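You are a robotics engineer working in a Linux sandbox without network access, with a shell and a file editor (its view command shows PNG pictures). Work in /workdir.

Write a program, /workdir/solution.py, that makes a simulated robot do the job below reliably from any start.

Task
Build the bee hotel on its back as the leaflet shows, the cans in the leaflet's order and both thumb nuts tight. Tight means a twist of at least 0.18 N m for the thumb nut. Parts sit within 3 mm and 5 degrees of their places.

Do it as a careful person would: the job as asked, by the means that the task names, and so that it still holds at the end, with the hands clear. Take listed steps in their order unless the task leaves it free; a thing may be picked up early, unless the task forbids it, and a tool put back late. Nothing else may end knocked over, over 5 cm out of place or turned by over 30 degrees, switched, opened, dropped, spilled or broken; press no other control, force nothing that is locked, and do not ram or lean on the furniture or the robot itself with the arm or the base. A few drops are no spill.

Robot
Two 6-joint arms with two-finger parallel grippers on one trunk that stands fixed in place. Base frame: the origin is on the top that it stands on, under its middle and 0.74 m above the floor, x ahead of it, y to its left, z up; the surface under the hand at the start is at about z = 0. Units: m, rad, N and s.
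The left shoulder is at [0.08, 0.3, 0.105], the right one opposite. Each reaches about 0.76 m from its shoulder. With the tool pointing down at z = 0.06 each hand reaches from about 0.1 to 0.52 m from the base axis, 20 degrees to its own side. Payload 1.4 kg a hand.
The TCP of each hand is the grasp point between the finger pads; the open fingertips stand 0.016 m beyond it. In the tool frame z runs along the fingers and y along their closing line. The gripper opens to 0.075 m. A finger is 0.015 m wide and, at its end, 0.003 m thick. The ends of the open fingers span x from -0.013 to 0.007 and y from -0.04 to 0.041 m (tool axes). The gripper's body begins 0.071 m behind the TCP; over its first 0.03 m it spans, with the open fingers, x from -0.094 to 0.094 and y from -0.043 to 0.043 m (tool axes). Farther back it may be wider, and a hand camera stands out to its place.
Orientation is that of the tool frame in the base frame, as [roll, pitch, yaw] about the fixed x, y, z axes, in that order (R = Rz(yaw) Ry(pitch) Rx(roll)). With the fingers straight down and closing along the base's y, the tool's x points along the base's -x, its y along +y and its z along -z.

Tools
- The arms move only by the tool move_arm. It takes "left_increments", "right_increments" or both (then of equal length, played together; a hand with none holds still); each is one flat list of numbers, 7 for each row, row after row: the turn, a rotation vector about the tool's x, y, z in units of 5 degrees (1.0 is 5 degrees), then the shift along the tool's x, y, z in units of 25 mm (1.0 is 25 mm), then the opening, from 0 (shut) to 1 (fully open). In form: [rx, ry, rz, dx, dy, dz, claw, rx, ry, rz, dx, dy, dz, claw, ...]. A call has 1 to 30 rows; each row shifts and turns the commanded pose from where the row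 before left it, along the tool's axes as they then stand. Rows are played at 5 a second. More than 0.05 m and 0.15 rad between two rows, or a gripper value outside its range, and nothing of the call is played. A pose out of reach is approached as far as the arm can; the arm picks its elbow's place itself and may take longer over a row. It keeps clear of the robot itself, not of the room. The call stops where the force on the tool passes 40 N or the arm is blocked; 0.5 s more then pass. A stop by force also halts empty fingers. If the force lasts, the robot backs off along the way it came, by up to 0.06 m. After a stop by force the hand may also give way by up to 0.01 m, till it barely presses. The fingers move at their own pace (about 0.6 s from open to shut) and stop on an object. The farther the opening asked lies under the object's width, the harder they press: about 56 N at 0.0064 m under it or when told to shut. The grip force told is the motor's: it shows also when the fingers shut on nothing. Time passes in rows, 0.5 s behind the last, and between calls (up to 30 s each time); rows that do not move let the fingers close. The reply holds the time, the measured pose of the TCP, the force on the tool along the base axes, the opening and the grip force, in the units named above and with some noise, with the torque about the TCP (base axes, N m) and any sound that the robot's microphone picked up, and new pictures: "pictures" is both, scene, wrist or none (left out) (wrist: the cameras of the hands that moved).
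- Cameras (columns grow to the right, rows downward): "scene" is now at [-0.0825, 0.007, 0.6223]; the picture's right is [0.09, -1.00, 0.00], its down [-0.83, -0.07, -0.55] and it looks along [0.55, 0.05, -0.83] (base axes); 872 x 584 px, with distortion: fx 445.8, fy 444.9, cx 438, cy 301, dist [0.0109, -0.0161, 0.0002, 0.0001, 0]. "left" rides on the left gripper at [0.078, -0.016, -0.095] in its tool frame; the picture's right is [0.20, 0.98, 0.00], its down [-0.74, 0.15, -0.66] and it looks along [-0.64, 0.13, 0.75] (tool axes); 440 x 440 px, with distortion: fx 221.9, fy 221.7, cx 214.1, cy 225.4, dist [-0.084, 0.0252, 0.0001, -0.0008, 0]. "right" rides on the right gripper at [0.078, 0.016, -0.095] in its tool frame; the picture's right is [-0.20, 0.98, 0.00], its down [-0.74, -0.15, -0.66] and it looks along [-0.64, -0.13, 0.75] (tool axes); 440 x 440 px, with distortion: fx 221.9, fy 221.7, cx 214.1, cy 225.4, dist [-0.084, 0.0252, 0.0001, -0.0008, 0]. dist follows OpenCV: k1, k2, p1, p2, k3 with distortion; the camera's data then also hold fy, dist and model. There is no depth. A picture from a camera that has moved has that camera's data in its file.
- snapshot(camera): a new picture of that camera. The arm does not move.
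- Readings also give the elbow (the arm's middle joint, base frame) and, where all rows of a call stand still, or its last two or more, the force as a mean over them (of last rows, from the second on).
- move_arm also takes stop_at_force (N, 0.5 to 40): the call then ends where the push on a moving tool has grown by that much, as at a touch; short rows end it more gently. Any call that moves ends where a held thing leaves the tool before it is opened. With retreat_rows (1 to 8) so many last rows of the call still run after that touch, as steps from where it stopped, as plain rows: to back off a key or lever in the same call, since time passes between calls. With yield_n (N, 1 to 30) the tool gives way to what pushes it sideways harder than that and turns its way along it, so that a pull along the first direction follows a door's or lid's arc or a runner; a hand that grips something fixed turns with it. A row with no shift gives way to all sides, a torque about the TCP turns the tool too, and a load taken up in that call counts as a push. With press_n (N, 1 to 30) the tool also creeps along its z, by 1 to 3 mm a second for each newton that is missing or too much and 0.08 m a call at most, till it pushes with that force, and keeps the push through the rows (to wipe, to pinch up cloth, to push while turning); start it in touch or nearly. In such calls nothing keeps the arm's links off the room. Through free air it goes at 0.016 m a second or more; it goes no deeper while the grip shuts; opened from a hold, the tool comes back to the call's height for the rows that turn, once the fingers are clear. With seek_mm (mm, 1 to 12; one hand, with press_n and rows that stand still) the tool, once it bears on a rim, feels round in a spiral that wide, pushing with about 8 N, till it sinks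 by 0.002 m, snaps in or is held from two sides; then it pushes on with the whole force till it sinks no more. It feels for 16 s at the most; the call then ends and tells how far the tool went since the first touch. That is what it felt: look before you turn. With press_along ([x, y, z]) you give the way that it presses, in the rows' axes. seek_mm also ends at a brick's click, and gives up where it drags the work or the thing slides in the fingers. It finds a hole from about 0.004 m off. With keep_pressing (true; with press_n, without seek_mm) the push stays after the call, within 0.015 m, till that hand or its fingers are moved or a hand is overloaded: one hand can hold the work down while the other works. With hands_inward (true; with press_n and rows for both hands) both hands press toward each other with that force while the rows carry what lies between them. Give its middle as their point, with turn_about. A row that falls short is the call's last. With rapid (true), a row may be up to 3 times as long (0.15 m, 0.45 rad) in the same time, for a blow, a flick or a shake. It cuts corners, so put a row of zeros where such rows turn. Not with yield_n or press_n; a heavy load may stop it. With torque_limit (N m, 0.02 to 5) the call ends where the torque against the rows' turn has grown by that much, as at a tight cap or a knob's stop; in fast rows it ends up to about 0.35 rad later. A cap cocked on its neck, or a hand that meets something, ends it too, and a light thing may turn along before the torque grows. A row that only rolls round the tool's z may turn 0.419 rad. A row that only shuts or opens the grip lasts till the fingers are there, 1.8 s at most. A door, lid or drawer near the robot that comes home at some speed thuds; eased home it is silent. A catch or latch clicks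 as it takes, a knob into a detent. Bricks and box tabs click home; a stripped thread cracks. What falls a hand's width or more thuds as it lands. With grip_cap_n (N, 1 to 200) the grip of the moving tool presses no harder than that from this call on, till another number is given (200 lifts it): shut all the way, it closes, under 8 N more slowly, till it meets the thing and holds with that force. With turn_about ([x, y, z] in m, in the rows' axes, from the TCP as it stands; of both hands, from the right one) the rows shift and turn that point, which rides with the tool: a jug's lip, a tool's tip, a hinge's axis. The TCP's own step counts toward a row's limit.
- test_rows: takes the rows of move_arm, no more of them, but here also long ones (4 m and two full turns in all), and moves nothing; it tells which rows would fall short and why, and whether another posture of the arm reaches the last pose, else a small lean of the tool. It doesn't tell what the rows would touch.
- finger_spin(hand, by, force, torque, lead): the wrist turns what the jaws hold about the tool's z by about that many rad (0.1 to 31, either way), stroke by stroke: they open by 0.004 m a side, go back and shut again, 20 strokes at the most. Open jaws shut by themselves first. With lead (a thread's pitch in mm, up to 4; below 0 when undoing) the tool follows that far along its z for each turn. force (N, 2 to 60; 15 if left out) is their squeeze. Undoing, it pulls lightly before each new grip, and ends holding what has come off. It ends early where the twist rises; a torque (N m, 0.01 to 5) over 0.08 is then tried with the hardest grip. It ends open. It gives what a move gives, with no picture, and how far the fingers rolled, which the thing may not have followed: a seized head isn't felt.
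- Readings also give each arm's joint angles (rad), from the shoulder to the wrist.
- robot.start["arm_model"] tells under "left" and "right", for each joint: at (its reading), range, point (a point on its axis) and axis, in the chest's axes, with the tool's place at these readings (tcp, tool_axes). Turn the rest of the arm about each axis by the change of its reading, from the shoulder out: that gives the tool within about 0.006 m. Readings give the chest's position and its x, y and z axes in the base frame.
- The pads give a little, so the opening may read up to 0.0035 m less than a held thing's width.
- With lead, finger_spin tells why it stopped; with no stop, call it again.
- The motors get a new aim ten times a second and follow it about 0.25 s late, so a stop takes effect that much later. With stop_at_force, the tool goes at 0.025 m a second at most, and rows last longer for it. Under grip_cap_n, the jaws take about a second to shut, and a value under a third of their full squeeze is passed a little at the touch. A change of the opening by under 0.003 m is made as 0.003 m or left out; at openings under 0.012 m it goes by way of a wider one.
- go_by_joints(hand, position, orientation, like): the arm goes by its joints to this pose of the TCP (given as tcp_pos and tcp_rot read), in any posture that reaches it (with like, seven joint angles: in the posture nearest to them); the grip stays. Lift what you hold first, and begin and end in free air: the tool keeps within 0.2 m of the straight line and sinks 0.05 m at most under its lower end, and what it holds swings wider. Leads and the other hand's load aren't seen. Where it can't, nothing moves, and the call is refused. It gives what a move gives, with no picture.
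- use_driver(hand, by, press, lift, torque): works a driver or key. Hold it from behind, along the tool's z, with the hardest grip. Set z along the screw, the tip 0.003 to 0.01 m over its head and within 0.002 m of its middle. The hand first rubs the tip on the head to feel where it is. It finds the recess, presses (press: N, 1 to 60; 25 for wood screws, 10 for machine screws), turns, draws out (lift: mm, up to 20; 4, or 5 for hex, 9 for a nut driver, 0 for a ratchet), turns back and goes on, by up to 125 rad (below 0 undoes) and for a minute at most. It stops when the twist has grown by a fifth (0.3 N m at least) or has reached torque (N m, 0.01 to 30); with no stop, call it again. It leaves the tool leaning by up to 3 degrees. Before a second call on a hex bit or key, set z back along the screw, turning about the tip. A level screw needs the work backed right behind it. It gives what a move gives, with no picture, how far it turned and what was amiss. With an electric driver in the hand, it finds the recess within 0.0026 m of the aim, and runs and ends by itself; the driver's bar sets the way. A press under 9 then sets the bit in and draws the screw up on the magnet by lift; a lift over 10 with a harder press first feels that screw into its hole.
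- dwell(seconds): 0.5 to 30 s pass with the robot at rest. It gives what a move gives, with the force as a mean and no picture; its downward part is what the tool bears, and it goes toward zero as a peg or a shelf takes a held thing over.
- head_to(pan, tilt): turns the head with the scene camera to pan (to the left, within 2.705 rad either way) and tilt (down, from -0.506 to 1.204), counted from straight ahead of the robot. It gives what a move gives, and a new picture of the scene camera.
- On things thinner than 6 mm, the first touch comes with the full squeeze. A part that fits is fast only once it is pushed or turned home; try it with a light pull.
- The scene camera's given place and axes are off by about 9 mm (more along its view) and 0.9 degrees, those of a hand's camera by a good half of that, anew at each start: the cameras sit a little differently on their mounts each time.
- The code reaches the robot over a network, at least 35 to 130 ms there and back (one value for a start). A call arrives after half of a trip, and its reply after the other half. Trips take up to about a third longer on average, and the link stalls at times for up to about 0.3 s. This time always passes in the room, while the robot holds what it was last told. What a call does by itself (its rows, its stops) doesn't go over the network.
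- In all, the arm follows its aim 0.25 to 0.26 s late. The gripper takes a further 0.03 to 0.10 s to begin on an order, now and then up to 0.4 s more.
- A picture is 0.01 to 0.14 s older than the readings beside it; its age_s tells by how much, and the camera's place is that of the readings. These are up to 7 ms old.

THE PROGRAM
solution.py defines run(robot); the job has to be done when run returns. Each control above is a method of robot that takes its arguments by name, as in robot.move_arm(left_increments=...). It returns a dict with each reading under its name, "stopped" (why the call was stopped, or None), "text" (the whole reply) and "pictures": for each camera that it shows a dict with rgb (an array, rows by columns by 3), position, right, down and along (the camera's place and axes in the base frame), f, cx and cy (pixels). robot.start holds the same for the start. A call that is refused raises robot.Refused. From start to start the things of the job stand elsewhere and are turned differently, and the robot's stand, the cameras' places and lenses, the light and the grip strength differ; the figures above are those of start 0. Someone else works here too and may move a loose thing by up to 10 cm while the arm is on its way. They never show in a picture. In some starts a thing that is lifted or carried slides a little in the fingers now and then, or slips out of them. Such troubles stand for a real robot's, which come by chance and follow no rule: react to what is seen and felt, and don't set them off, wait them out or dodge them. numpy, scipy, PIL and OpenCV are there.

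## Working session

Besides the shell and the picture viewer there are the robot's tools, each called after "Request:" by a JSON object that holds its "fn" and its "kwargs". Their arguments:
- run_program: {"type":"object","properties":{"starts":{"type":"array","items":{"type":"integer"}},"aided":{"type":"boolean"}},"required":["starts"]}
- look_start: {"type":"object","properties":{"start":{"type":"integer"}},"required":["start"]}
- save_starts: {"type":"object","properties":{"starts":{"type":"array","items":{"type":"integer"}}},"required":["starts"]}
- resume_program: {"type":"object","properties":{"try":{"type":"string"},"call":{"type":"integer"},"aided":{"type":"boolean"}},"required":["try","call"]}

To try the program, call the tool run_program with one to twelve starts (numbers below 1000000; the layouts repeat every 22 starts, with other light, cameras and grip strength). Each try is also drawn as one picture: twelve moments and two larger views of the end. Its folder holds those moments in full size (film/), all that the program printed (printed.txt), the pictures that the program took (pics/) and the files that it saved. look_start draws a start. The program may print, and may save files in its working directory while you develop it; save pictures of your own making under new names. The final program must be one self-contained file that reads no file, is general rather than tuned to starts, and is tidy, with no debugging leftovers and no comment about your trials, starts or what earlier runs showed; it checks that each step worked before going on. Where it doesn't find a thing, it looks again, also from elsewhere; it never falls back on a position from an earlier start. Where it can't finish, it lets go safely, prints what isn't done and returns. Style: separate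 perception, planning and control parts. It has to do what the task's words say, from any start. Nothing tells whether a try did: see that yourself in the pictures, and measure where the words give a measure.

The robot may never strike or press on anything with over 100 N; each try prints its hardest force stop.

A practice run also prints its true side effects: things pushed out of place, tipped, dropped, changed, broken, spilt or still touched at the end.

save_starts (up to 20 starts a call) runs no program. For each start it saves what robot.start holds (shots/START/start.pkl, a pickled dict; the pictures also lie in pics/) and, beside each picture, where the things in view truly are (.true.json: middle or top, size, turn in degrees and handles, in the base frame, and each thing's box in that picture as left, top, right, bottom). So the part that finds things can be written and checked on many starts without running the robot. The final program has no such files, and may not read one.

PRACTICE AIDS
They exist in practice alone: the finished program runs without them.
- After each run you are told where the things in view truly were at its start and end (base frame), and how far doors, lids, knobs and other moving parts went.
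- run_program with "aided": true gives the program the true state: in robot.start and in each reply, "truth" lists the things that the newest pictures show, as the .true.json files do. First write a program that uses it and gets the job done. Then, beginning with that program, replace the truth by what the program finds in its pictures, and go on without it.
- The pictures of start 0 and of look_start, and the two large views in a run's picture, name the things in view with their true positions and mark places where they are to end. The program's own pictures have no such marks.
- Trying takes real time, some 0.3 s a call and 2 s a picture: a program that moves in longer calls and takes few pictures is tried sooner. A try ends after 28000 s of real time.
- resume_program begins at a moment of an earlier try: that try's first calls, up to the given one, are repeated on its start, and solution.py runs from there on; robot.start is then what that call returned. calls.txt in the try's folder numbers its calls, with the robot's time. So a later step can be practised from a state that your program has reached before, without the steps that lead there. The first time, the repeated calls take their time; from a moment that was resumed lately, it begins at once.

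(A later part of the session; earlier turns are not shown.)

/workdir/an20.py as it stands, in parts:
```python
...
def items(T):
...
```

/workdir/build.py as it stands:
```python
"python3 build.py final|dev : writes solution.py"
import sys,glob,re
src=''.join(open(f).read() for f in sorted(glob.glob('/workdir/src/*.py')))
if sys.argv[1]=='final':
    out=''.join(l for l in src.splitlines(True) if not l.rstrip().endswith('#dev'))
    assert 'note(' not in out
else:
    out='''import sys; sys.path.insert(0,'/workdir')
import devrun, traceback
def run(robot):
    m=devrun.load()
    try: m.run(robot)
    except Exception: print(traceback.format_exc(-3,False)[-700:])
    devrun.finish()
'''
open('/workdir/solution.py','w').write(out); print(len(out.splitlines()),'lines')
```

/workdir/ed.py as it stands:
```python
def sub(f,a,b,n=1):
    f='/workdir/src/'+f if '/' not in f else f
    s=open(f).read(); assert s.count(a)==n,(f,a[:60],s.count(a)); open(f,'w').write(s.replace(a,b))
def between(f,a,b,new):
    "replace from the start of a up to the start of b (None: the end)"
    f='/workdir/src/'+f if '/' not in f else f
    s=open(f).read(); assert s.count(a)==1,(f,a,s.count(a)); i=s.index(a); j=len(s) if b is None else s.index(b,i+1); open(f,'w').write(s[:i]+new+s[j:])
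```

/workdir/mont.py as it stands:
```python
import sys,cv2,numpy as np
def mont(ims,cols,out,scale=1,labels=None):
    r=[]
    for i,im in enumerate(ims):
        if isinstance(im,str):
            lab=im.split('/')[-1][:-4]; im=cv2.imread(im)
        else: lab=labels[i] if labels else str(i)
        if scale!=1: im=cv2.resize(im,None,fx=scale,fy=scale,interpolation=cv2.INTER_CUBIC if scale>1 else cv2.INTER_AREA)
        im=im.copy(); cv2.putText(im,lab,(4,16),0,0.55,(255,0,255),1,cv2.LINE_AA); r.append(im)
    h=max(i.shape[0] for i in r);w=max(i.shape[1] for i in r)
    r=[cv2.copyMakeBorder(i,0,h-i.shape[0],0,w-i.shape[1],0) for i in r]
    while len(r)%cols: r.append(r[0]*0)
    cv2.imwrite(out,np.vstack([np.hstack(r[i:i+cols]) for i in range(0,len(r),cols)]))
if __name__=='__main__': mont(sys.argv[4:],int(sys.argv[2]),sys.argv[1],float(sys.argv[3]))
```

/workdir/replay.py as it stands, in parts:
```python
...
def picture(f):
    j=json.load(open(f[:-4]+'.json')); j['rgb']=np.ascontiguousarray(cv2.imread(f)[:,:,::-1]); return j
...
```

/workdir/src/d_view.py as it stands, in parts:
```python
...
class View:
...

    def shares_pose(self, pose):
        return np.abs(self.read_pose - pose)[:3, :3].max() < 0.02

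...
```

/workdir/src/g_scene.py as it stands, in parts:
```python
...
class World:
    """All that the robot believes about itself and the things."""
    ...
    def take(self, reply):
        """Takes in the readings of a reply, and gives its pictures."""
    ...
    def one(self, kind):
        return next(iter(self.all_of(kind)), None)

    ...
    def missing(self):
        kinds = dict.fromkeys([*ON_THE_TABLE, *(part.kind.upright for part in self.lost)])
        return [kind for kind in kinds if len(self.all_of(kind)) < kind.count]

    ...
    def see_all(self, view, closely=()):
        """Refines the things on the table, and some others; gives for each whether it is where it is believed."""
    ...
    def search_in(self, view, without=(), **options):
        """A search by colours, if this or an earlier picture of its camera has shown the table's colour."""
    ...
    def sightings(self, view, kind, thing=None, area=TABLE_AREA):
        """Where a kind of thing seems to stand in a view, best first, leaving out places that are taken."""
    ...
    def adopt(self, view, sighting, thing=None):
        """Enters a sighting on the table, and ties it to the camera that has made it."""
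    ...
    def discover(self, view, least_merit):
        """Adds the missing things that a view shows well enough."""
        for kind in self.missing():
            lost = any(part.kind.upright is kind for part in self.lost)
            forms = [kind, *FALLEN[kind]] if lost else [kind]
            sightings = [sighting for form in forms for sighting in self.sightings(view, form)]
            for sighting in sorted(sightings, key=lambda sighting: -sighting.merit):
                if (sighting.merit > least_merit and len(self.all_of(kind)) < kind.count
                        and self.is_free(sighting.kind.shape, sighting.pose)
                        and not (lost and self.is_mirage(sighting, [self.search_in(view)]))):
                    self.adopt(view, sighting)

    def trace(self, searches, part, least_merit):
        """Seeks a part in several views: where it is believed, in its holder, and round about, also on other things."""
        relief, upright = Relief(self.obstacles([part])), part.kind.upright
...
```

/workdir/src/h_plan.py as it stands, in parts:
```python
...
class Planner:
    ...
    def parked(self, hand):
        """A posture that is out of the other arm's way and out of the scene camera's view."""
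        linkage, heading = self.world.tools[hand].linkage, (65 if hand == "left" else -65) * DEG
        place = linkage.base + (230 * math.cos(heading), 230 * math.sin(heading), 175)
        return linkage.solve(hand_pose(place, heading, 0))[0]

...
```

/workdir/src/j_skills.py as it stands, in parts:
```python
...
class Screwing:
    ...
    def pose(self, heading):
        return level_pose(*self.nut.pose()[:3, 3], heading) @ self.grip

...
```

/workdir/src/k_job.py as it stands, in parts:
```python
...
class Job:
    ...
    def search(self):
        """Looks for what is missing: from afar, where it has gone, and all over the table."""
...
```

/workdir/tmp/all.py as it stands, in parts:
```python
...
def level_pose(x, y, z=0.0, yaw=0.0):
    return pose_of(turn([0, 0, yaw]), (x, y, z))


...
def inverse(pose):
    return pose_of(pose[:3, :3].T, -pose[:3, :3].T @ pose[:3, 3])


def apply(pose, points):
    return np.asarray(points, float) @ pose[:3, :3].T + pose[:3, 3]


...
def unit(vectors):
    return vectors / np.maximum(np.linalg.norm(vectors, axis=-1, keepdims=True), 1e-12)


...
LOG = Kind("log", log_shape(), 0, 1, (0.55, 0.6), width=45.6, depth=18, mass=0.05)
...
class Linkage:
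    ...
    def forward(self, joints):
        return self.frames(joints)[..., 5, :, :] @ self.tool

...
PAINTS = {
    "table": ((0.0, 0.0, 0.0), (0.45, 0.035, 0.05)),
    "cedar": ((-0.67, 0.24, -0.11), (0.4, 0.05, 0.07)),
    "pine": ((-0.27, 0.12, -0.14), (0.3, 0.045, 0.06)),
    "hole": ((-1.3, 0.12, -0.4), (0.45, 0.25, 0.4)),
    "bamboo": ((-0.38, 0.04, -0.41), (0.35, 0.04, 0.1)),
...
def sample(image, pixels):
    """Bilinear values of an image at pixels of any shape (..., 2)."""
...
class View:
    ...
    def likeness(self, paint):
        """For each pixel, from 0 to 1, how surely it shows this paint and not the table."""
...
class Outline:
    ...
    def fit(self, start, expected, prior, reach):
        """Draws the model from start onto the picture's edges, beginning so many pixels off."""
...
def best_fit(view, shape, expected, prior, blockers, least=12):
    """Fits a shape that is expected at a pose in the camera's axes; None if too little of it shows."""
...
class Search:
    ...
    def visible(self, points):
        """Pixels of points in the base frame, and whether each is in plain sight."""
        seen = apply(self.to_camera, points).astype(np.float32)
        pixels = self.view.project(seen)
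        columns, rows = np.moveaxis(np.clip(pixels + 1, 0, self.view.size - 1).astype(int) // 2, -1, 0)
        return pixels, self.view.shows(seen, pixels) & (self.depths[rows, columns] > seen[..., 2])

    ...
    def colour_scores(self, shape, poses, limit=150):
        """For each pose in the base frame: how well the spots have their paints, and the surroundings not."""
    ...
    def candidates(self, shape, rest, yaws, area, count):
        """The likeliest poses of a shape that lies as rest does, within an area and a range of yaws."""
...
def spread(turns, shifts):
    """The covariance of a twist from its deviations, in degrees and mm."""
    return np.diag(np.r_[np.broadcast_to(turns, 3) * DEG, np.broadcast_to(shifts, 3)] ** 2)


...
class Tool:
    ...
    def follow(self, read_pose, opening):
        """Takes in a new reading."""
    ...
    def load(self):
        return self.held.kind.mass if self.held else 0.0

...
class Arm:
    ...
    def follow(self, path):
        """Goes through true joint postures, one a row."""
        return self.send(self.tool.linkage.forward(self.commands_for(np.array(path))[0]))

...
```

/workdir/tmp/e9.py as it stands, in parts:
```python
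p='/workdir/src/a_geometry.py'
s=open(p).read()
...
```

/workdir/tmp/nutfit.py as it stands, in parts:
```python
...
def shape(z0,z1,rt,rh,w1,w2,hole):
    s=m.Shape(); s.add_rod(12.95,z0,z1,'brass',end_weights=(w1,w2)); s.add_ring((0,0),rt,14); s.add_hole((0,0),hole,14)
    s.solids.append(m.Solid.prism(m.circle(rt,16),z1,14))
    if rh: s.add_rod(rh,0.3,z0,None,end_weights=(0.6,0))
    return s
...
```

```bash
cd /workdir; cat > tmp/e1.py <<'E'
from ed import sub
sub('src/d_view.py','''    def shares_pose(self, pose):''','''    def free_memory(self):
        self.gradients, self.likenesses = {}, {}

    def shares_pose(self, pose):''')
sub('src/g_scene.py','''                    self.adopt(view, sighting)

    def trace''','''                    self.adopt(view, sighting)
        view.free_memory()

    def trace''')
E
PYTHONPATH=. python3 tmp/e1.py; python3 build.py final; python3 an56.py solution.py 047_start1 1 120; ls runs | cut -d_ -f1 | uniq -c | sort -rn | head -4; cp solution.py bak/final_ctx16d.py; cp -r src bak/src_ctx16d
cat > ends.py <<'E'
"python3 ends.py RUN...: the hotel in the last film picture, and the last close picture, of each try"
import sys,glob,cv2,numpy as np
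from mont import mont
ims=[];labs=[]
for r in sys.argv[1:]:
  for d in sorted(glob.glob(f'/workdir/runs/{r}*')):
    f=sorted(glob.glob(d+'/film/*.png'))
    if not f: continue
    im=cv2.imread(f[-1]); x=im.astype(np.float32); g=((x[...,1]-np.maximum(x[...,0],x[...,2]))>12).astype(np.float32); y=((np.minimum(x[...,1],x[...,2])-x[...,0])>75).astype(np.float32); b=((x[...,0]-x[...,2])>30).astype(np.float32)
    k=lambda a:cv2.blur(a,(110,110)); s=k(g)*k(b)*(k(y)+1e-3); s[:130]=0; cy,cx=np.unravel_index(s.argmax(),s.shape); ys,xs=np.nonzero(s>0.7*s.max()); cy,cx=int(ys.mean()),int(xs.mean())
    x0,y0=int(np.clip(cx-85,0,im.shape[1]-170)),int(np.clip(cy-85,0,im.shape[0]-170))
    ims.append(cv2.resize((255*(im[y0:y0+170,x0:x0+170]/255.)**.75).astype(np.uint8),(380,380),interpolation=cv2.INTER_CUBIC)); labs.append(d.split('_')[-1])
mont(ims,4,'/workdir/tmp/m.png',1,labs)
E
python3 ends.py 060 062
```

```text
3007 lines
import (96, 96)
0 (183, 243) 3 (184, 243) 6 (214, 243) 9 (220, 243) 12 (220, 243) 15 (222, 243) 18 (222, 243) 21 (222, 243) The leaflet's cans, from left to right: blue, yellow, red.
24 (214, 243) 27 (214, 243) 30 (219, 243) 33 (219, 243) end (35, 'snapshot')
(174, 243) 8.942121337
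     12 029
     12 026
     11 013
     10 062
```

View /workdir/tmp/m.png

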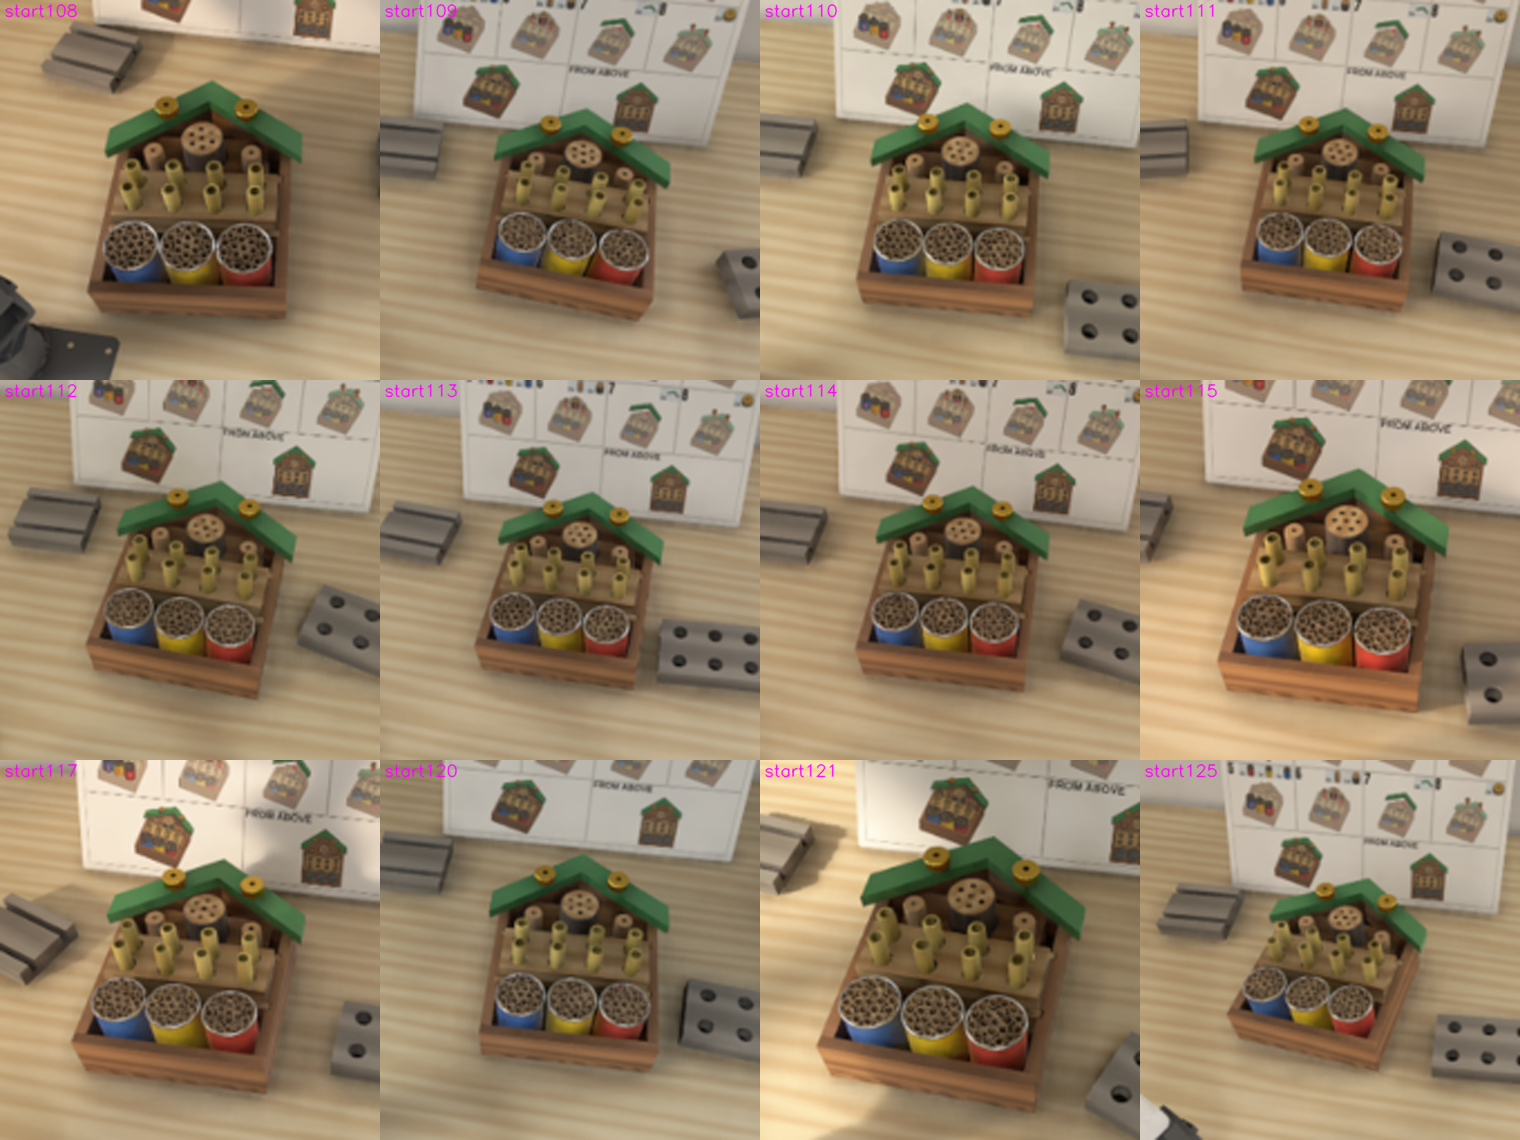

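Request:
{"fn": "run_program", "kwargs": {"starts": [126,127,128,129,138,140]}}

```text
start 126: the program ran to its end; ended at 1274 s after 1017 calls; force stops 0; side effects: none; picture: runs/063_start126/film.png
truly, at the start (base frame, m): bee hotel frame middle [0.375, 0.16, 0.039], turned -90.0 degrees; divider board middle [0.442, 0.43, 0.031], turned -88.0 degrees; divider board middle [0.494, 0.432, 0.031], turned -88.0 degrees; cane block middle [0.312, 0.351, 0.031], turned -26.0 degrees; bamboo cane middle [0.304, 0.018, 0.042], turned -99.0 degrees; bamboo cane middle [0.346, 0.011, 0.042], turned -99.0 degrees; bamboo cane middle [0.297, -0.026, 0.042], turned -99.0 degrees; bamboo cane middle [0.339, -0.032, 0.042], turned -99.0 degrees; bamboo cane middle [0.291, -0.069, 0.042], turned -99.0 degrees; bamboo cane middle [0.332, -0.076, 0.042], turned -99.0 degrees; bamboo cane middle [0.284, -0.112, 0.042], turned -99.0 degrees; bamboo cane middle [0.325, -0.119, 0.042], turned -99.0 degrees; nesting can middle [0.159, 0.212, 0.036], turned 86.0 degrees; nesting can middle [0.211, 0.529, 0.036], turned 147.0 degrees; drilled log middle [0.137, 0.116, 0.027], turned 178.0 degrees; drilled cork middle [0.275, -0.27, 0.023], turned 174.0 degrees
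truly, at the end (base frame, m): bee hotel frame middle [0.371, 0.163, 0.039], turned -89.0 degrees; divider board middle [0.383, 0.163, 0.033], turned 91.0 degrees; divider board middle [0.317, 0.162, 0.033], turned -89.0 degrees; cane block middle [0.35, 0.162, 0.041], turned -89.0 degrees; bamboo cane middle [0.362, 0.226, 0.068], turned -59.0 degrees; bamboo cane middle [0.334, 0.225, 0.068], turned -73.0 degrees; bamboo cane middle [0.336, 0.182, 0.068], turned -59.0 degrees; bamboo cane middle [0.364, 0.1, 0.068], turned -74.0 degrees; bamboo cane middle [0.364, 0.141, 0.068], turned -74.0 degrees; bamboo cane middle [0.337, 0.099, 0.068], turned -73.0 degrees; bamboo cane middle [0.363, 0.184, 0.068], turned -59.0 degrees; bamboo cane middle [0.337, 0.141, 0.068], turned -74.0 degrees; nesting can middle [0.284, 0.216, 0.046], turned -19.0 degrees; nesting can middle [0.284, 0.162, 0.046], turned 140.0 degrees; nesting can middle [0.287, 0.104, 0.046], turned -92.0 degrees; drilled log middle [0.417, 0.164, 0.053], turned -137.0 degrees
The leaflet's cans, from left to right: blue, yellow, red.
A thumb nut is tight: the wrist has felt 0.46 N m.
A thumb nut is tight: the wrist has felt 0.49 N m.
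The bee hotel is built, and both thumb nuts are tight.

start 127: the program ran to its end; ended at 1394 s after 1044 calls; force stops 0; side effects: none; picture: runs/063_start127/film.png
truly, at the start (base frame, m): bee hotel frame middle [0.386, 0.108, 0.039], turned -89.0 degrees; divider board middle [0.446, 0.361, 0.031], turned -91.0 degrees; divider board middle [0.498, 0.36, 0.031], turned -91.0 degrees; cane block middle [0.369, 0.327, 0.031], turned -98.0 degrees; bamboo cane middle [0.259, -0.059, 0.042], turned -90.0 degrees; bamboo cane middle [0.301, -0.059, 0.042], turned -90.0 degrees; bamboo cane middle [0.259, -0.103, 0.042], turned -90.0 degrees; bamboo cane middle [0.301, -0.103, 0.042], turned -90.0 degrees; bamboo cane middle [0.259, -0.147, 0.042], turned -90.0 degrees; bamboo cane middle [0.301, -0.147, 0.042], turned -90.0 degrees; bamboo cane middle [0.259, -0.191, 0.042], turned -90.0 degrees; bamboo cane middle [0.301, -0.191, 0.042], turned -90.0 degrees; nesting can middle [0.163, 0.172, 0.036], turned -144.0 degrees; nesting can middle [0.192, 0.299, 0.036], turned -15.0 degrees; nesting can middle [0.375, 0.497, 0.036], turned -129.0 degrees; drilled log middle [0.372, -0.093, 0.027], turned -96.0 degrees
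truly, at the end (base frame, m): bee hotel frame middle [0.386, 0.109, 0.039], turned -89.0 degrees; divider board middle [0.331, 0.108, 0.033], turned 91.0 degrees; divider board middle [0.397, 0.109, 0.033], turned -89.0 degrees; cane block middle [0.363, 0.109, 0.041], turned 91.0 degrees; bamboo cane middle [0.349, 0.173, 0.068], turned -59.0 degrees; bamboo cane middle [0.375, 0.172, 0.068], turned -59.0 degrees; bamboo cane middle [0.377, 0.088, 0.068], turned -59.0 degrees; bamboo cane middle [0.349, 0.13, 0.068], turned -59.0 degrees; bamboo cane middle [0.377, 0.13, 0.068], turned -60.0 degrees; bamboo cane middle [0.35, 0.046, 0.068], turned -60.0 degrees; bamboo cane middle [0.377, 0.046, 0.068], turned -75.0 degrees; bamboo cane middle [0.35, 0.088, 0.068], turned -74.0 degrees; nesting can middle [0.3, 0.164, 0.046], turned 113.0 degrees; nesting can middle [0.3, 0.107, 0.046], turned -180.0 degrees; nesting can middle [0.3, 0.051, 0.046], turned -112.0 degrees; drilled log middle [0.431, 0.109, 0.053], turned -65.0 degrees
The leaflet's cans, from left to right: blue, yellow, red.
Trying again: the red can has slipped out.
Trying again: the thumb nut has moved.
A thumb nut is tight: the wrist has felt 0.46 N m.
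A thumb nut is tight: the wrist has felt 0.47 N m.
The bee hotel is built, and both thumb nuts are tight.

start 128: the program ran to its end; ended at 1176 s after 891 calls; force stops 0; side effects: none; picture: runs/063_start128/film.png
truly, at the start (base frame, m): bee hotel frame middle [0.357, -0.186, 0.039], turned -87.0 degrees; divider board middle [0.368, 0.075, 0.031], turned -96.0 degrees; divider board middle [0.419, 0.069, 0.031], turned -96.0 degrees; cane block middle [0.283, 0.037, 0.031], turned -96.0 degrees; bamboo cane middle [0.239, -0.357, 0.042], turned -86.0 degrees; bamboo cane middle [0.281, -0.354, 0.042], turned -86.0 degrees; bamboo cane middle [0.242, -0.401, 0.042], turned -86.0 degrees; bamboo cane middle [0.283, -0.398, 0.042], turned -86.0 degrees; bamboo cane middle [0.244, -0.445, 0.042], turned -86.0 degrees; bamboo cane middle [0.286, -0.442, 0.042], turned -86.0 degrees; bamboo cane middle [0.247, -0.489, 0.042], turned -86.0 degrees; bamboo cane middle [0.289, -0.486, 0.042], turned -86.0 degrees; nesting can middle [0.176, 0.077, 0.036], turned 40.0 degrees; nesting can middle [0.194, 0.183, 0.036], turned -167.0 degrees; nesting can middle [0.143, -0.086, 0.036], turned -6.0 degrees; drilled log middle [0.44, -0.616, 0.027], turned 63.0 degrees
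truly, at the end (base frame, m): bee hotel frame middle [0.357, -0.186, 0.039], turned -88.0 degrees; divider board middle [0.368, -0.186, 0.033], turned -88.0 degrees; divider board middle [0.303, -0.189, 0.033], turned -87.0 degrees; cane block middle [0.335, -0.187, 0.041], turned -87.0 degrees; bamboo cane middle [0.324, -0.251, 0.068], turned -55.0 degrees; bamboo cane middle [0.347, -0.165, 0.068], turned -57.0 degrees; bamboo cane middle [0.345, -0.124, 0.068], turned -28.0 degrees; bamboo cane middle [0.32, -0.167, 0.068], turned -27.0 degrees; bamboo cane middle [0.351, -0.25, 0.068], turned -41.0 degrees; bamboo cane middle [0.349, -0.208, 0.068], turned -42.0 degrees; bamboo cane middle [0.318, -0.125, 0.068], turned -28.0 degrees; bamboo cane middle [0.322, -0.209, 0.068], turned -28.0 degrees; nesting can middle [0.268, -0.133, 0.046], turned 57.0 degrees; nesting can middle [0.27, -0.189, 0.046], turned 166.0 degrees; nesting can middle [0.272, -0.245, 0.046], turned -4.0 degrees; drilled log middle [0.403, -0.184, 0.053], turned 126.0 degrees
The leaflet's cans, from left to right: blue, yellow, red.
A thumb nut is tight: the wrist has felt 0.46 N m.
A thumb nut is tight: the wrist has felt 0.54 N m.
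The bee hotel is built, and both thumb nuts are tight.

start 129: the program ran to its end; ended at 1639 s after 962 calls; force stops 0; side effects: none; picture: runs/063_start129/film.png
truly, at the start (base frame, m): bee hotel frame middle [0.375, 0.095, 0.039], turned -86.0 degrees; divider board middle [0.443, 0.356, 0.031], turned -90.0 degrees; divider board middle [0.495, 0.356, 0.031], turned -90.0 degrees; cane block middle [0.372, 0.399, 0.031], turned 95.0 degrees; bamboo cane middle [0.252, -0.088, 0.042], turned -85.0 degrees; bamboo cane middle [0.294, -0.084, 0.042], turned -85.0 degrees; bamboo cane middle [0.256, -0.132, 0.042], turned -85.0 degrees; bamboo cane middle [0.298, -0.128, 0.042], turned -85.0 degrees; bamboo cane middle [0.26, -0.175, 0.042], turned -85.0 degrees; bamboo cane middle [0.302, -0.172, 0.042], turned -85.0 degrees; bamboo cane middle [0.264, -0.219, 0.042], turned -85.0 degrees; bamboo cane middle [0.306, -0.215, 0.042], turned -85.0 degrees; nesting can middle [0.302, 0.574, 0.036], turned 138.0 degrees; nesting can middle [0.148, 0.402, 0.036], turned 168.0 degrees; nesting can middle [0.189, 0.178, 0.036], turned -130.0 degrees; drilled log middle [0.23, -0.388, 0.027], turned 51.0 degrees
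truly, at the end (base frame, m): bee hotel frame middle [0.375, 0.095, 0.039], turned -86.0 degrees; divider board middle [0.32, 0.091, 0.033], turned -86.0 degrees; cane block middle [0.352, 0.094, 0.041], turned -85.0 degrees; bamboo cane middle [0.333, 0.156, 0.068], turned -41.0 degrees; bamboo cane middle [0.364, 0.116, 0.068], turned -56.0 degrees; bamboo cane middle [0.336, 0.114, 0.068], turned -56.0 degrees; bamboo cane middle [0.36, 0.158, 0.068], turned -56.0 degrees; bamboo cane middle [0.341, 0.072, 0.068], turned -56.0 degrees; bamboo cane middle [0.343, 0.029, 0.068], turned -86.0 degrees; bamboo cane middle [0.371, 0.033, 0.068], turned -56.0 degrees; bamboo cane middle [0.367, 0.073, 0.068], turned -55.0 degrees; nesting can middle [0.284, 0.145, 0.046], turned 82.0 degrees; nesting can middle [0.288, 0.09, 0.046], turned -23.0 degrees; nesting can middle [0.293, 0.033, 0.046], turned -81.0 degrees; drilled log middle [0.23, -0.388, 0.027], turned 51.0 degrees; drilled cork middle [0.413, 0.043, 0.049], turned 172.0 degrees
The leaflet's cans, from left to right: blue, yellow, red.
Trying again: the log has moved.
Trying again: the log has moved.
Trying again: a log is not to be found.
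Trying again: a log is not to be found.
Trying again: a log is not to be found.
Trying again: a log is not to be found.
Trying again: a log is not to be found.
Stopping: the work does not get on.
Not done: 1 x log to place, 1 x roof to place, 2 x thumb nut to place, 2 x thumb nut to tighten.

start 138: the program ran to its end; ended at 1161 s after 812 calls; force stops 0; side effects: none; picture: runs/063_start138/film.png
truly, at the start (base frame, m): bee hotel frame middle [0.298, 0.262, 0.039], turned -90.0 degrees; divider board middle [0.427, 0.468, 0.031], turned -93.0 degrees; divider board middle [0.479, 0.466, 0.031], turned -93.0 degrees; cane block middle [0.326, 0.489, 0.031], turned -95.0 degrees; bamboo cane middle [0.312, 0.027, 0.042], turned -88.0 degrees; bamboo cane middle [0.354, 0.029, 0.042], turned -88.0 degrees; bamboo cane middle [0.314, -0.017, 0.042], turned -88.0 degrees; bamboo cane middle [0.356, -0.015, 0.042], turned -88.0 degrees; bamboo cane middle [0.316, -0.061, 0.042], turned -88.0 degrees; bamboo cane middle [0.358, -0.059, 0.042], turned -88.0 degrees; bamboo cane middle [0.318, -0.105, 0.042], turned -88.0 degrees; bamboo cane middle [0.36, -0.103, 0.042], turned -88.0 degrees; nesting can middle [0.099, 0.096, 0.036], turned -177.0 degrees; nesting can middle [0.195, 0.607, 0.036], turned -20.0 degrees; nesting can middle [0.183, 0.423, 0.036], turned -116.0 degrees; drilled log middle [0.231, -0.06, 0.027], turned -122.0 degrees
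truly, at the end (base frame, m): bee hotel frame middle [0.297, 0.262, 0.039], turned -91.0 degrees; divider board middle [0.242, 0.263, 0.033], turned 89.0 degrees; divider board middle [0.308, 0.262, 0.033], turned 89.0 degrees; cane block middle [0.275, 0.262, 0.041], turned 89.0 degrees; bamboo cane middle [0.261, 0.283, 0.068], turned -46.0 degrees; bamboo cane middle [0.26, 0.2, 0.068], turned -46.0 degrees; bamboo cane middle [0.262, 0.325, 0.068], turned -31.0 degrees; bamboo cane middle [0.26, 0.242, 0.068], turned -60.0 degrees; bamboo cane middle [0.289, 0.326, 0.068], turned -30.0 degrees; bamboo cane middle [0.288, 0.199, 0.068], turned -61.0 degrees; bamboo cane middle [0.288, 0.283, 0.068], turned -31.0 degrees; bamboo cane middle [0.289, 0.241, 0.068], turned -46.0 degrees; nesting can middle [0.212, 0.318, 0.046], turned -73.0 degrees; nesting can middle [0.211, 0.263, 0.046], turned -140.0 degrees; nesting can middle [0.211, 0.206, 0.046], turned 63.0 degrees; drilled log middle [0.343, 0.261, 0.053], turned -62.0 degrees
The leaflet's cans, from left to right: blue, yellow, red.
A thumb nut is tight: the wrist has felt 0.53 N m.
A thumb nut is tight: the wrist has felt 0.48 N m.
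The bee hotel is built, and both thumb nuts are tight.

start 140: the program ran to its end; ended at 1331 s after 935 calls; force stops 0; side effects: none; picture: runs/063_start140/film.png
truly, at the start (base frame, m): bee hotel frame middle [0.357, 0.326, 0.039], turned 86.0 degrees; divider board middle [0.425, 0.588, 0.031], turned -92.0 degrees; divider board middle [0.477, 0.586, 0.031], turned -92.0 degrees; cane block middle [0.331, 0.542, 0.031], turned 111.0 degrees; bamboo cane middle [0.255, 0.146, 0.042], turned -90.0 degrees; bamboo cane middle [0.297, 0.146, 0.042], turned -90.0 degrees; bamboo cane middle [0.255, 0.102, 0.042], turned -90.0 degrees; bamboo cane middle [0.297, 0.102, 0.042], turned -90.0 degrees; bamboo cane middle [0.255, 0.058, 0.042], turned -90.0 degrees; bamboo cane middle [0.297, 0.058, 0.042], turned -90.0 degrees; bamboo cane middle [0.255, 0.014, 0.042], turned -90.0 degrees; bamboo cane middle [0.297, 0.014, 0.042], turned -90.0 degrees; nesting can middle [0.336, 0.728, 0.036], turned 27.0 degrees; nesting can middle [0.124, 0.702, 0.036], turned -18.0 degrees; nesting can middle [0.078, 0.49, 0.036], turned 113.0 degrees; drilled log middle [0.371, 0.106, 0.027], turned -106.0 degrees
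truly, at the end (base frame, m): bee hotel frame middle [0.359, 0.327, 0.039], turned 86.0 degrees; divider board middle [0.347, 0.327, 0.033], turned -94.0 degrees; cane block middle [0.379, 0.324, 0.041], turned 86.0 degrees; bamboo cane middle [0.366, 0.346, 0.068], turned -34.0 degrees; bamboo cane middle [0.369, 0.388, 0.068], turned -64.0 degrees; bamboo cane middle [0.396, 0.387, 0.068], turned -64.0 degrees; bamboo cane middle [0.361, 0.262, 0.068], turned -49.0 degrees; bamboo cane middle [0.388, 0.26, 0.068], turned -35.0 degrees; bamboo cane middle [0.393, 0.345, 0.068], turned -34.0 degrees; bamboo cane middle [0.364, 0.304, 0.068], turned -34.0 degrees; bamboo cane middle [0.391, 0.303, 0.068], turned -49.0 degrees; nesting can middle [0.441, 0.265, 0.046], turned -36.0 degrees; nesting can middle [0.445, 0.321, 0.046], turned -51.0 degrees; nesting can middle [0.447, 0.375, 0.046], turned 64.0 degrees; drilled log middle [0.312, 0.33, 0.053], turned -79.0 degrees; drilled cork middle [0.328, 0.383, 0.049], turned 1.0 degrees
The leaflet's cans, from left to right: blue, yellow, red.
Trying again: the cork has slipped out.
A thumb nut is tight: the wrist has felt 0.48 N m.
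A thumb nut is tight: the wrist has felt 0.46 N m.
The bee hotel is built, and both thumb nuts are tight.
```

```bash
cd /workdir; python3 - <<'E'
import glob,json,numpy as np,cv2,os
from mont import mont
fs=sorted(glob.glob('runs/063_start129/pics/*.png'),key=lambda f:int(os.path.basename(f).split('_')[0]))
P=np.array([.23,-.388,.04]); out=[]
for f in fs:
    j=json.load(open(f[:-3]+'json')); d=P-np.array(j['position']); q=np.array([j['right'],j['down'],j['along']])@d
    u=q[:2]/q[2]*j['f']+(j['cx'],j['cy'])
    if 'right' in f and q[2]>0 and np.linalg.norm(d)<.3 and (abs(u-220)<200).all(): out.append((f,u,np.linalg.norm(d)))
print([(os.path.basename(f)[:3],round(d,2)) for f,u,d in out])
E
grep -c . runs/063_start129/calls.txt
```

```text
[('662', np.float64(0.25)), ('671', np.float64(0.27)), ('673', np.float64(0.27)), ('742', np.float64(0.25)), ('751', np.float64(0.27)), ('753', np.float64(0.27)), ('822', np.float64(0.25)), ('831', np.float64(0.27)), ('833', np.float64(0.27)), ('902', np.float64(0.25)), ('911', np.float64(0.27)), ('913', np.float64(0.27)), ('982', np.float64(0.25)), ('991', np.float64(0.27)), ('993', np.float64(0.27))]
962
```

```bash
cd /workdir; ls runs/063_start129/pics | grep png | awk -F_ '$1+0>=585 && $1+0<=675' | tr '\n' ' '; python3 - <<'E'
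import glob,cv2,os
from mont import mont
r='runs/063_start129/pics/'
a=cv2.imread(r+'007_scene.png'); b=cv2.imread(r+'662_right.png'); c=cv2.imread(r+'671_right.png')
mont([a[:440,300:872],b,c],3,'tmp/m.png')
E
```

```text
587_left.png 588_scene.png 592_right.png 593_right.png 594_scene.png 596_scene.png 597_scene.png 601_left.png 602_left.png 603_scene.png 606_scene.png 607_scene.png 608_scene.png 609_scene.png 610_scene.png 611_scene.png 612_scene.png 613_scene.png 615_left.png 617_left.png 620_right.png 622_right.png 624_scene.png 626_left.png 627_scene.png 629_left.png 630_scene.png 632_left.png 633_scene.png 636_right.png 637_scene.png 639_right.png 640_scene.png 642_right.png 643_scene.png 646_left.png 647_scene.png 649_left.png 650_scene.png 652_left.png 653_scene.png 655_left.png 656_scene.png 659_right.png 660_scene.png 662_right.png 663_scene.png 667_left.png 671_right.png 673_right.png 675_scene.png 
```

View /workdir/tmp/m.png

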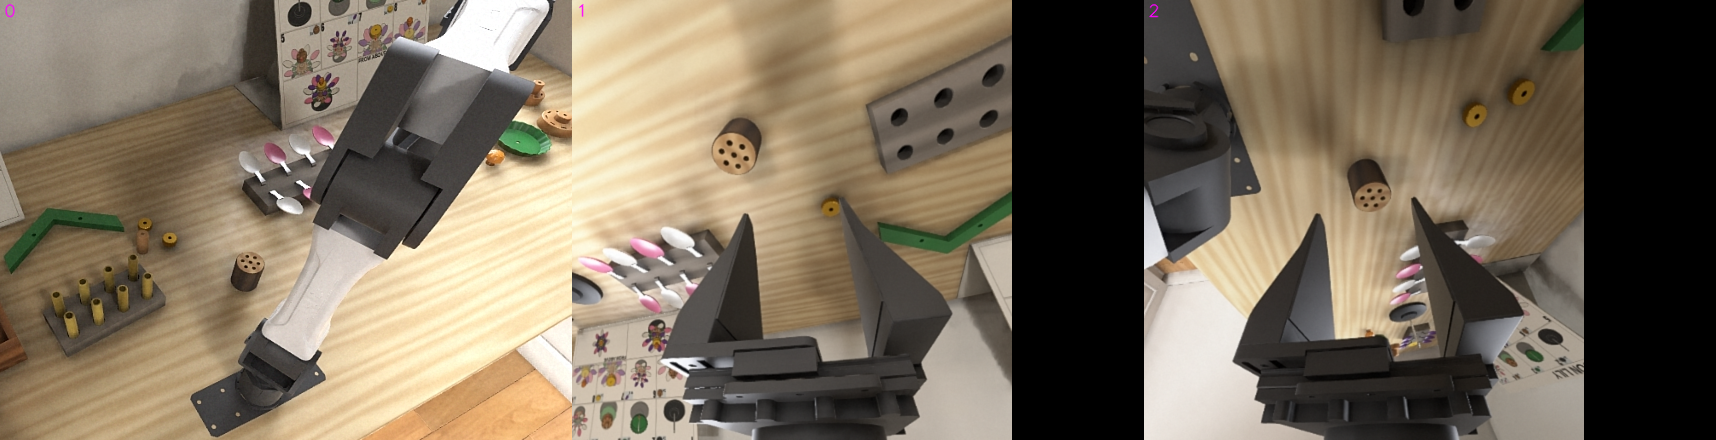

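```bash
cd /workdir; cat > an57.py <<'E'
import sys,os,pickle,glob,numpy as np,devrun
from replay import picture
os.chdir('/workdir/tmp'); m=devrun.load()
def note(what,*a):
    if what=='adopt': print('   adopt',a[1].kind.name,devrun.ps(a[1].pose()),'%.2f/%.2f merit %.2f n%d'%(a[2].colour,a[2].fit.score,a[2].merit,a[2].fit.count))
    if isinstance(what,m.Thing) and what.kind is m.LOG and a[1]: print('   see log %.2f n%d'%(a[1].score,a[1].count),a[3:])
m.note=note
r='/workdir/runs/%s/pics/'%sys.argv[1]
st=pickle.load(open('/workdir/shots/%d/start.pkl'%(int(sys.argv[1].split('start')[1])%22),'rb'))
st['pictures']={c:picture(r+'000_%s.png'%c) for c in('scene','left','right')}
w=m.World(st); v=w.take(st); w.discover(v['scene'],0.15)
for h,t in w.tools.items():
    pl=m.Planner(w); t.follow(t.linkage.forward(pl.parked(h)),75)
for n,mer in((5,.1),(7,.1),(9,0)):
    print(n); v=w.take({'pictures':{'scene':picture(r+'%03d_scene.png'%n)}})['scene']; w.see_all(v); w.discover(v,mer)
    print('   log:',['%.2f/%.2f@%d,%d'%(x.colour,x.fit.score,*x.pose[:2,3]) for x in w.sightings(v,m.LOG,w.one(m.LOG))[:3]])
print([k.name for k in w.missing()])
E
python3 an57.py 063_start129; python3 mont.py tmp/m.png 3 1 runs/063_start129/pics/592_right.png runs/063_start129/pics/601_left.png runs/063_start129/pics/000_scene.png
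```

```text
   adopt frame (365.8 92.7 0.0 y5.0 l0.0) 0.88/0.79 merit 0.48 n546
   adopt leaflet (523.2 108.9 0.0 y0.7 l0.0) 0.61/0.64 merit 0.40 n362
   adopt rack (269.5 -154.7 0.0 y5.9 l0.0) 0.69/0.85 merit 0.54 n493
   adopt block (357.6 397.1 0.0 y-174.8 l0.0) 0.70/0.88 merit 0.41 n195
   adopt stand (453.8 354.3 0.0 y-179.8 l0.0) 0.39/0.64 merit 0.22 n99
   adopt roof (467.8 -145.8 0.0 y0.5 l0.0) 0.94/0.90 merit 0.71 n177
   adopt red can (176.6 174.5 0.0 y0.0 l0.0) 0.83/0.76 merit 0.45 n89
   adopt blue can (287.0 570.3 0.0 y-0.0 l0.0) 0.54/0.90 merit 0.29 n31
   adopt thumb nut (406.2 -293.3 0.0 y0.0 l0.0) 0.84/0.81 merit 0.45 n50
   adopt thumb nut (354.8 -317.6 0.0 y-0.0 l0.0) 0.69/0.80 merit 0.27 n49
   adopt cork (359.8 -265.9 0.0 y0.0 l0.0) 0.89/0.75 merit 0.44 n64
   adopt cork (186.3 64.6 0.0 y-0.0 l0.0) 0.89/0.73 merit 0.43 n64
5
   log: ['0.56/0.57@543,11', '0.50/0.36@461,283', '0.53/0.27@318,432']
7
   log: ['0.51/0.50@546,14', '0.51/0.31@474,284']
9
   log: ['0.55/0.55@547,10', '0.49/0.38@473,285', '0.50/0.26@326,438']
['yellow can', 'log']
```

View /workdir/tmp/m.png

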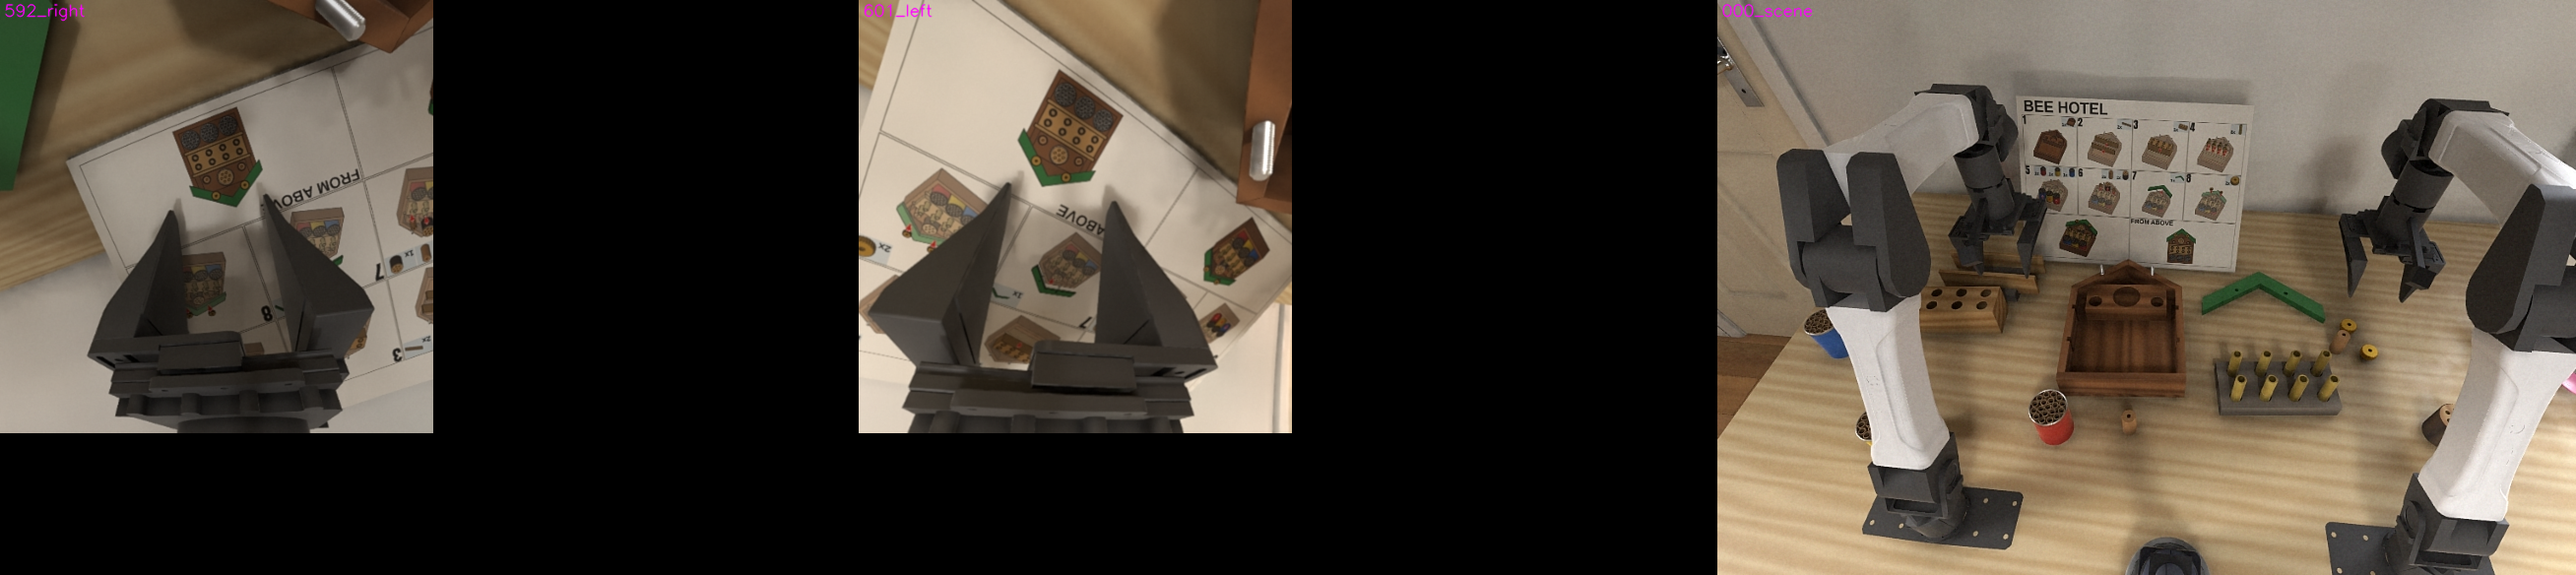

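```bash
cd /workdir; cat >> an57.py <<'E'
v=w.take({'pictures':{'scene':picture(r+'007_scene.png')}})['scene']; w.see_all(v); s=w.search_in(v); sh=m.LOG.shape
P=np.array([m.level_pose(230+dx,-388+dy,0,0) for dx in range(-15,16,3) for dy in range(-15,16,3)]); sc=s.colour_scores(sh,P); p=P[sc.argmax()]; print(sc.max(),p[:3,3])
pts=m.apply(p,sh.spots); px,vis=s.visible(pts); face=(sh.normals*m.unit(s.eye-pts)).sum(-1)>.15
for paint in set(sh.paints):
    k=(sh.paints==paint)&face; t=m.sample(v.tints,px[k])-v.table_tint
    print(paint,k.sum(),vis[k].mean(),np.median(t,0),t.std(0),m.sample(v.likeness(paint),px[k]).mean(),m.PAINTS[paint])
print([(round(c,2),q[:2,3].round()) for c,q in s.candidates(sh,np.eye(4),(0,0),m.TABLE_AREA,10)])
E
python3 an57.py 063_start129 | tail -6; grep -h "adopt log" runs/04[5-8]*/log.txt runs/053*/log.txt runs/060*/log.txt | awk '$1<100{printf "%s:%s ",$1,$NF}'
```

```text
['yellow can', 'log']
0.4072229438250836 [ 227. -376.    0.]
pine 10 1.0 [-0.47  0.06  0.  ] [0.42 0.03 0.07] 0.28788942 ((-0.27, 0.12, -0.14), (0.3, 0.045, 0.06))
bark 15 1.0 [-0.66  0.01  0.1 ] [0.42 0.04 0.05] 0.44032565 ((-1.08, 0.065, 0.045), (0.3, 0.05, 0.07))
hole 3 1.0 [-0.27  0.06 -0.03] [0.29 0.05 0.04] 0.34681544 ((-1.3, 0.12, -0.4), (0.45, 0.25, 0.4))
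[(np.float64(0.51), array([541.,  16.])), (np.float64(0.5), array([477., 282.])), (np.float64(0.48), array([475., 400.])), (np.float64(0.47), array([407., 314.])), (np.float64(0.45), array([232., 100.])), (np.float64(0.45), array([233.,  78.])), (np.float64(0.45), array([456., 272.])), (np.float64(0.42), array([ 227., -376.])), (np.float64(0.41), array([220., 167.])), (np.float64(0.41), array([428., 302.]))]
0:0.43 0:0.46 0:0.57 20:0.14 8:0.08 4:0.43 0:0.29 8:0.18 0:0.43 35:0.36 0:0.34 4:0.41 0:0.48 0:0.54 0:0.48 0:0.48 4:0.52 4:0.42 22:0.10 4:0.35 0:0.60 0:0.33 0:0.39 0:0.33 4:0.30 0:0.34 0:0.35 0:0.50 0:0.28 60:0.23 0:0.16 0:0.50 41:0.09 29:0.07 4:0.15 35:0.07 4:0.33 4:0.12 0:0.58 0:0.40 4:0.36 4:0.42 
```

```bash
cd /workdir; grep -n "def add_rod" -A22 src/b_shape.py; grep -n "def add_hole" -A6 src/b_shape.py; grep -n "def main_paint" -A5 src/b_shape.py; grep -n "def distance" -A4 src/b_shape.py; cat > an58.py <<'E'
"caches calibrated overview searches with the log's true place"
import sys,os,re,pickle,glob,numpy as np,devrun
from replay import picture
os.chdir('/workdir/tmp'); m=devrun.load(); m.note=lambda *a:None
out=[]
runs=[d for p in('045','046','047','048','053','060') for d in sorted(glob.glob(f'/workdir/runs/{p}_*'))]+['/workdir/runs/063_start129']
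for d in runs:
    if '063' in d: xy=(230,-388)
    else:
        t=open(d+'/log.txt').read(); k=re.search(r'pick log \w+ \[True\] \(([-\d.]+) ([-\d.]+)',t)
        if not k or 'log has moved' in t: continue
        xy=float(k[1]),float(k[2])
    r=d+'/pics/'; st=pickle.load(open('/workdir/shots/%d/start.pkl'%(int(d.split('start')[1])%22),'rb'))
    st['pictures']={c:picture(r+'000_%s.png'%c) for c in('scene','left','right')}
    w=m.World(st); v=w.take(st); w.discover(v['scene'],0.15)
    for h,t in w.tools.items(): t.follow(t.linkage.forward(m.Planner(w).parked(h)),75)
    if w.one(m.LOG): w.things.remove(w.one(m.LOG))
    fs=sorted(glob.glob(r+'00[1-9]_scene.png'))[1:6:2]
    for f in fs:
        v=w.take({'pictures':{'scene':picture(f)}})['scene']; w.see_all(v); s=w.search_in(v)
        cam=w.cameras['scene'].pose(); fit=m.best_fit(v,m.LOG.shape,m.inverse(cam)@m.level_pose(*xy,0,0),m.spread((.3,.3,.01),(9,9,2)),s.blockers)
        if fit and fit.count>35 and fit.score>.6: out.append((f,cam,v.table_tint,s.blockers,cam@fit.pose,fit.score,[(t.kind.name,t.pose()) for t in w.things]))
pickle.dump(out,open('/workdir/tmp/logs.pkl','wb')); print(len(out))
E
time python3 an58.py
```

```text
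119:    def add_rod(self, radius, bottom, top, paint, end_paint=None, centre=(0, 0), end_weights=(0.6, 1.0)):
120-        self.solids.append(Solid.prism(circle(radius, 16, centre), bottom, top))
121-        self.rods.append((np.array([(*centre, bottom), (*centre, top)], float), radius))
122-        for z, weight in zip((bottom, top), end_weights):
123-            if weight:
124-                self.add_ring(centre, radius, z, weight)
125-        if paint:
126-            for share in np.linspace(0.15, 0.85, 3) if top - bottom > 20 else [0.5]:
127-                self.add_spots(at_height(circle(radius, 12, centre), bottom + (top - bottom) * share),
128-                               at_height(circle(1, 12), 0), paint)
129-            self.add_spots(at_height(circle(radius * 0.78, 10, centre), top), UP, end_paint or paint)
130-
131-    def with_contents(self, contents):
132-        """This shape together with others, given as (shape, pose in it)."""
133-        whole = Shape()
134-        for shape, pose in [(self, np.eye(4)), *contents]:
135-            whole.solids += [Solid(apply(pose, solid.corners)) for solid in shape.solids]
136-            whole.rods += [(apply(pose, ends), radius) for ends, radius in shape.rods]
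137-            whole.strokes += [(apply(pose, points), tangents @ pose[:3, :3].T, weight, dark)
138-                              for points, tangents, weight, dark in shape.strokes]
139-            whole.spots = np.vstack([whole.spots, apply(pose, shape.spots)])
140-            whole.normals = np.vstack([whole.normals, shape.normals @ pose[:3, :3].T])
141-            whole.paints = np.r_[whole.paints, shape.paints]
89:    def add_hole(self, centre, radius, z, paint="hole"):
90-        self.add_ring(centre, radius, z, dark=1)
91-        self.keep_spots(np.linalg.norm(self.spots - (*centre, z), axis=1) > radius + 1.5)
92-        self.add_spots(at_height(circle(radius * 0.35, 3, centre), z), UP, paint)
93-
94-    def add_slab(self, outline, bottom, top, paint, pitch=20):
95-        """A prism with coloured spots, but without edges. The outline runs anticlockwise."""
144:    def main_paint(self):
145-        paints, amounts = np.unique(self.paints, return_counts=True)
146-        return paints[amounts.argmax()]
147-
148-    def corners(self):
149-        return np.vstack([solid.corners for solid in self.solids])
86
real	2m57.867s
user	2m57.444s
sys	0m0.484s
```

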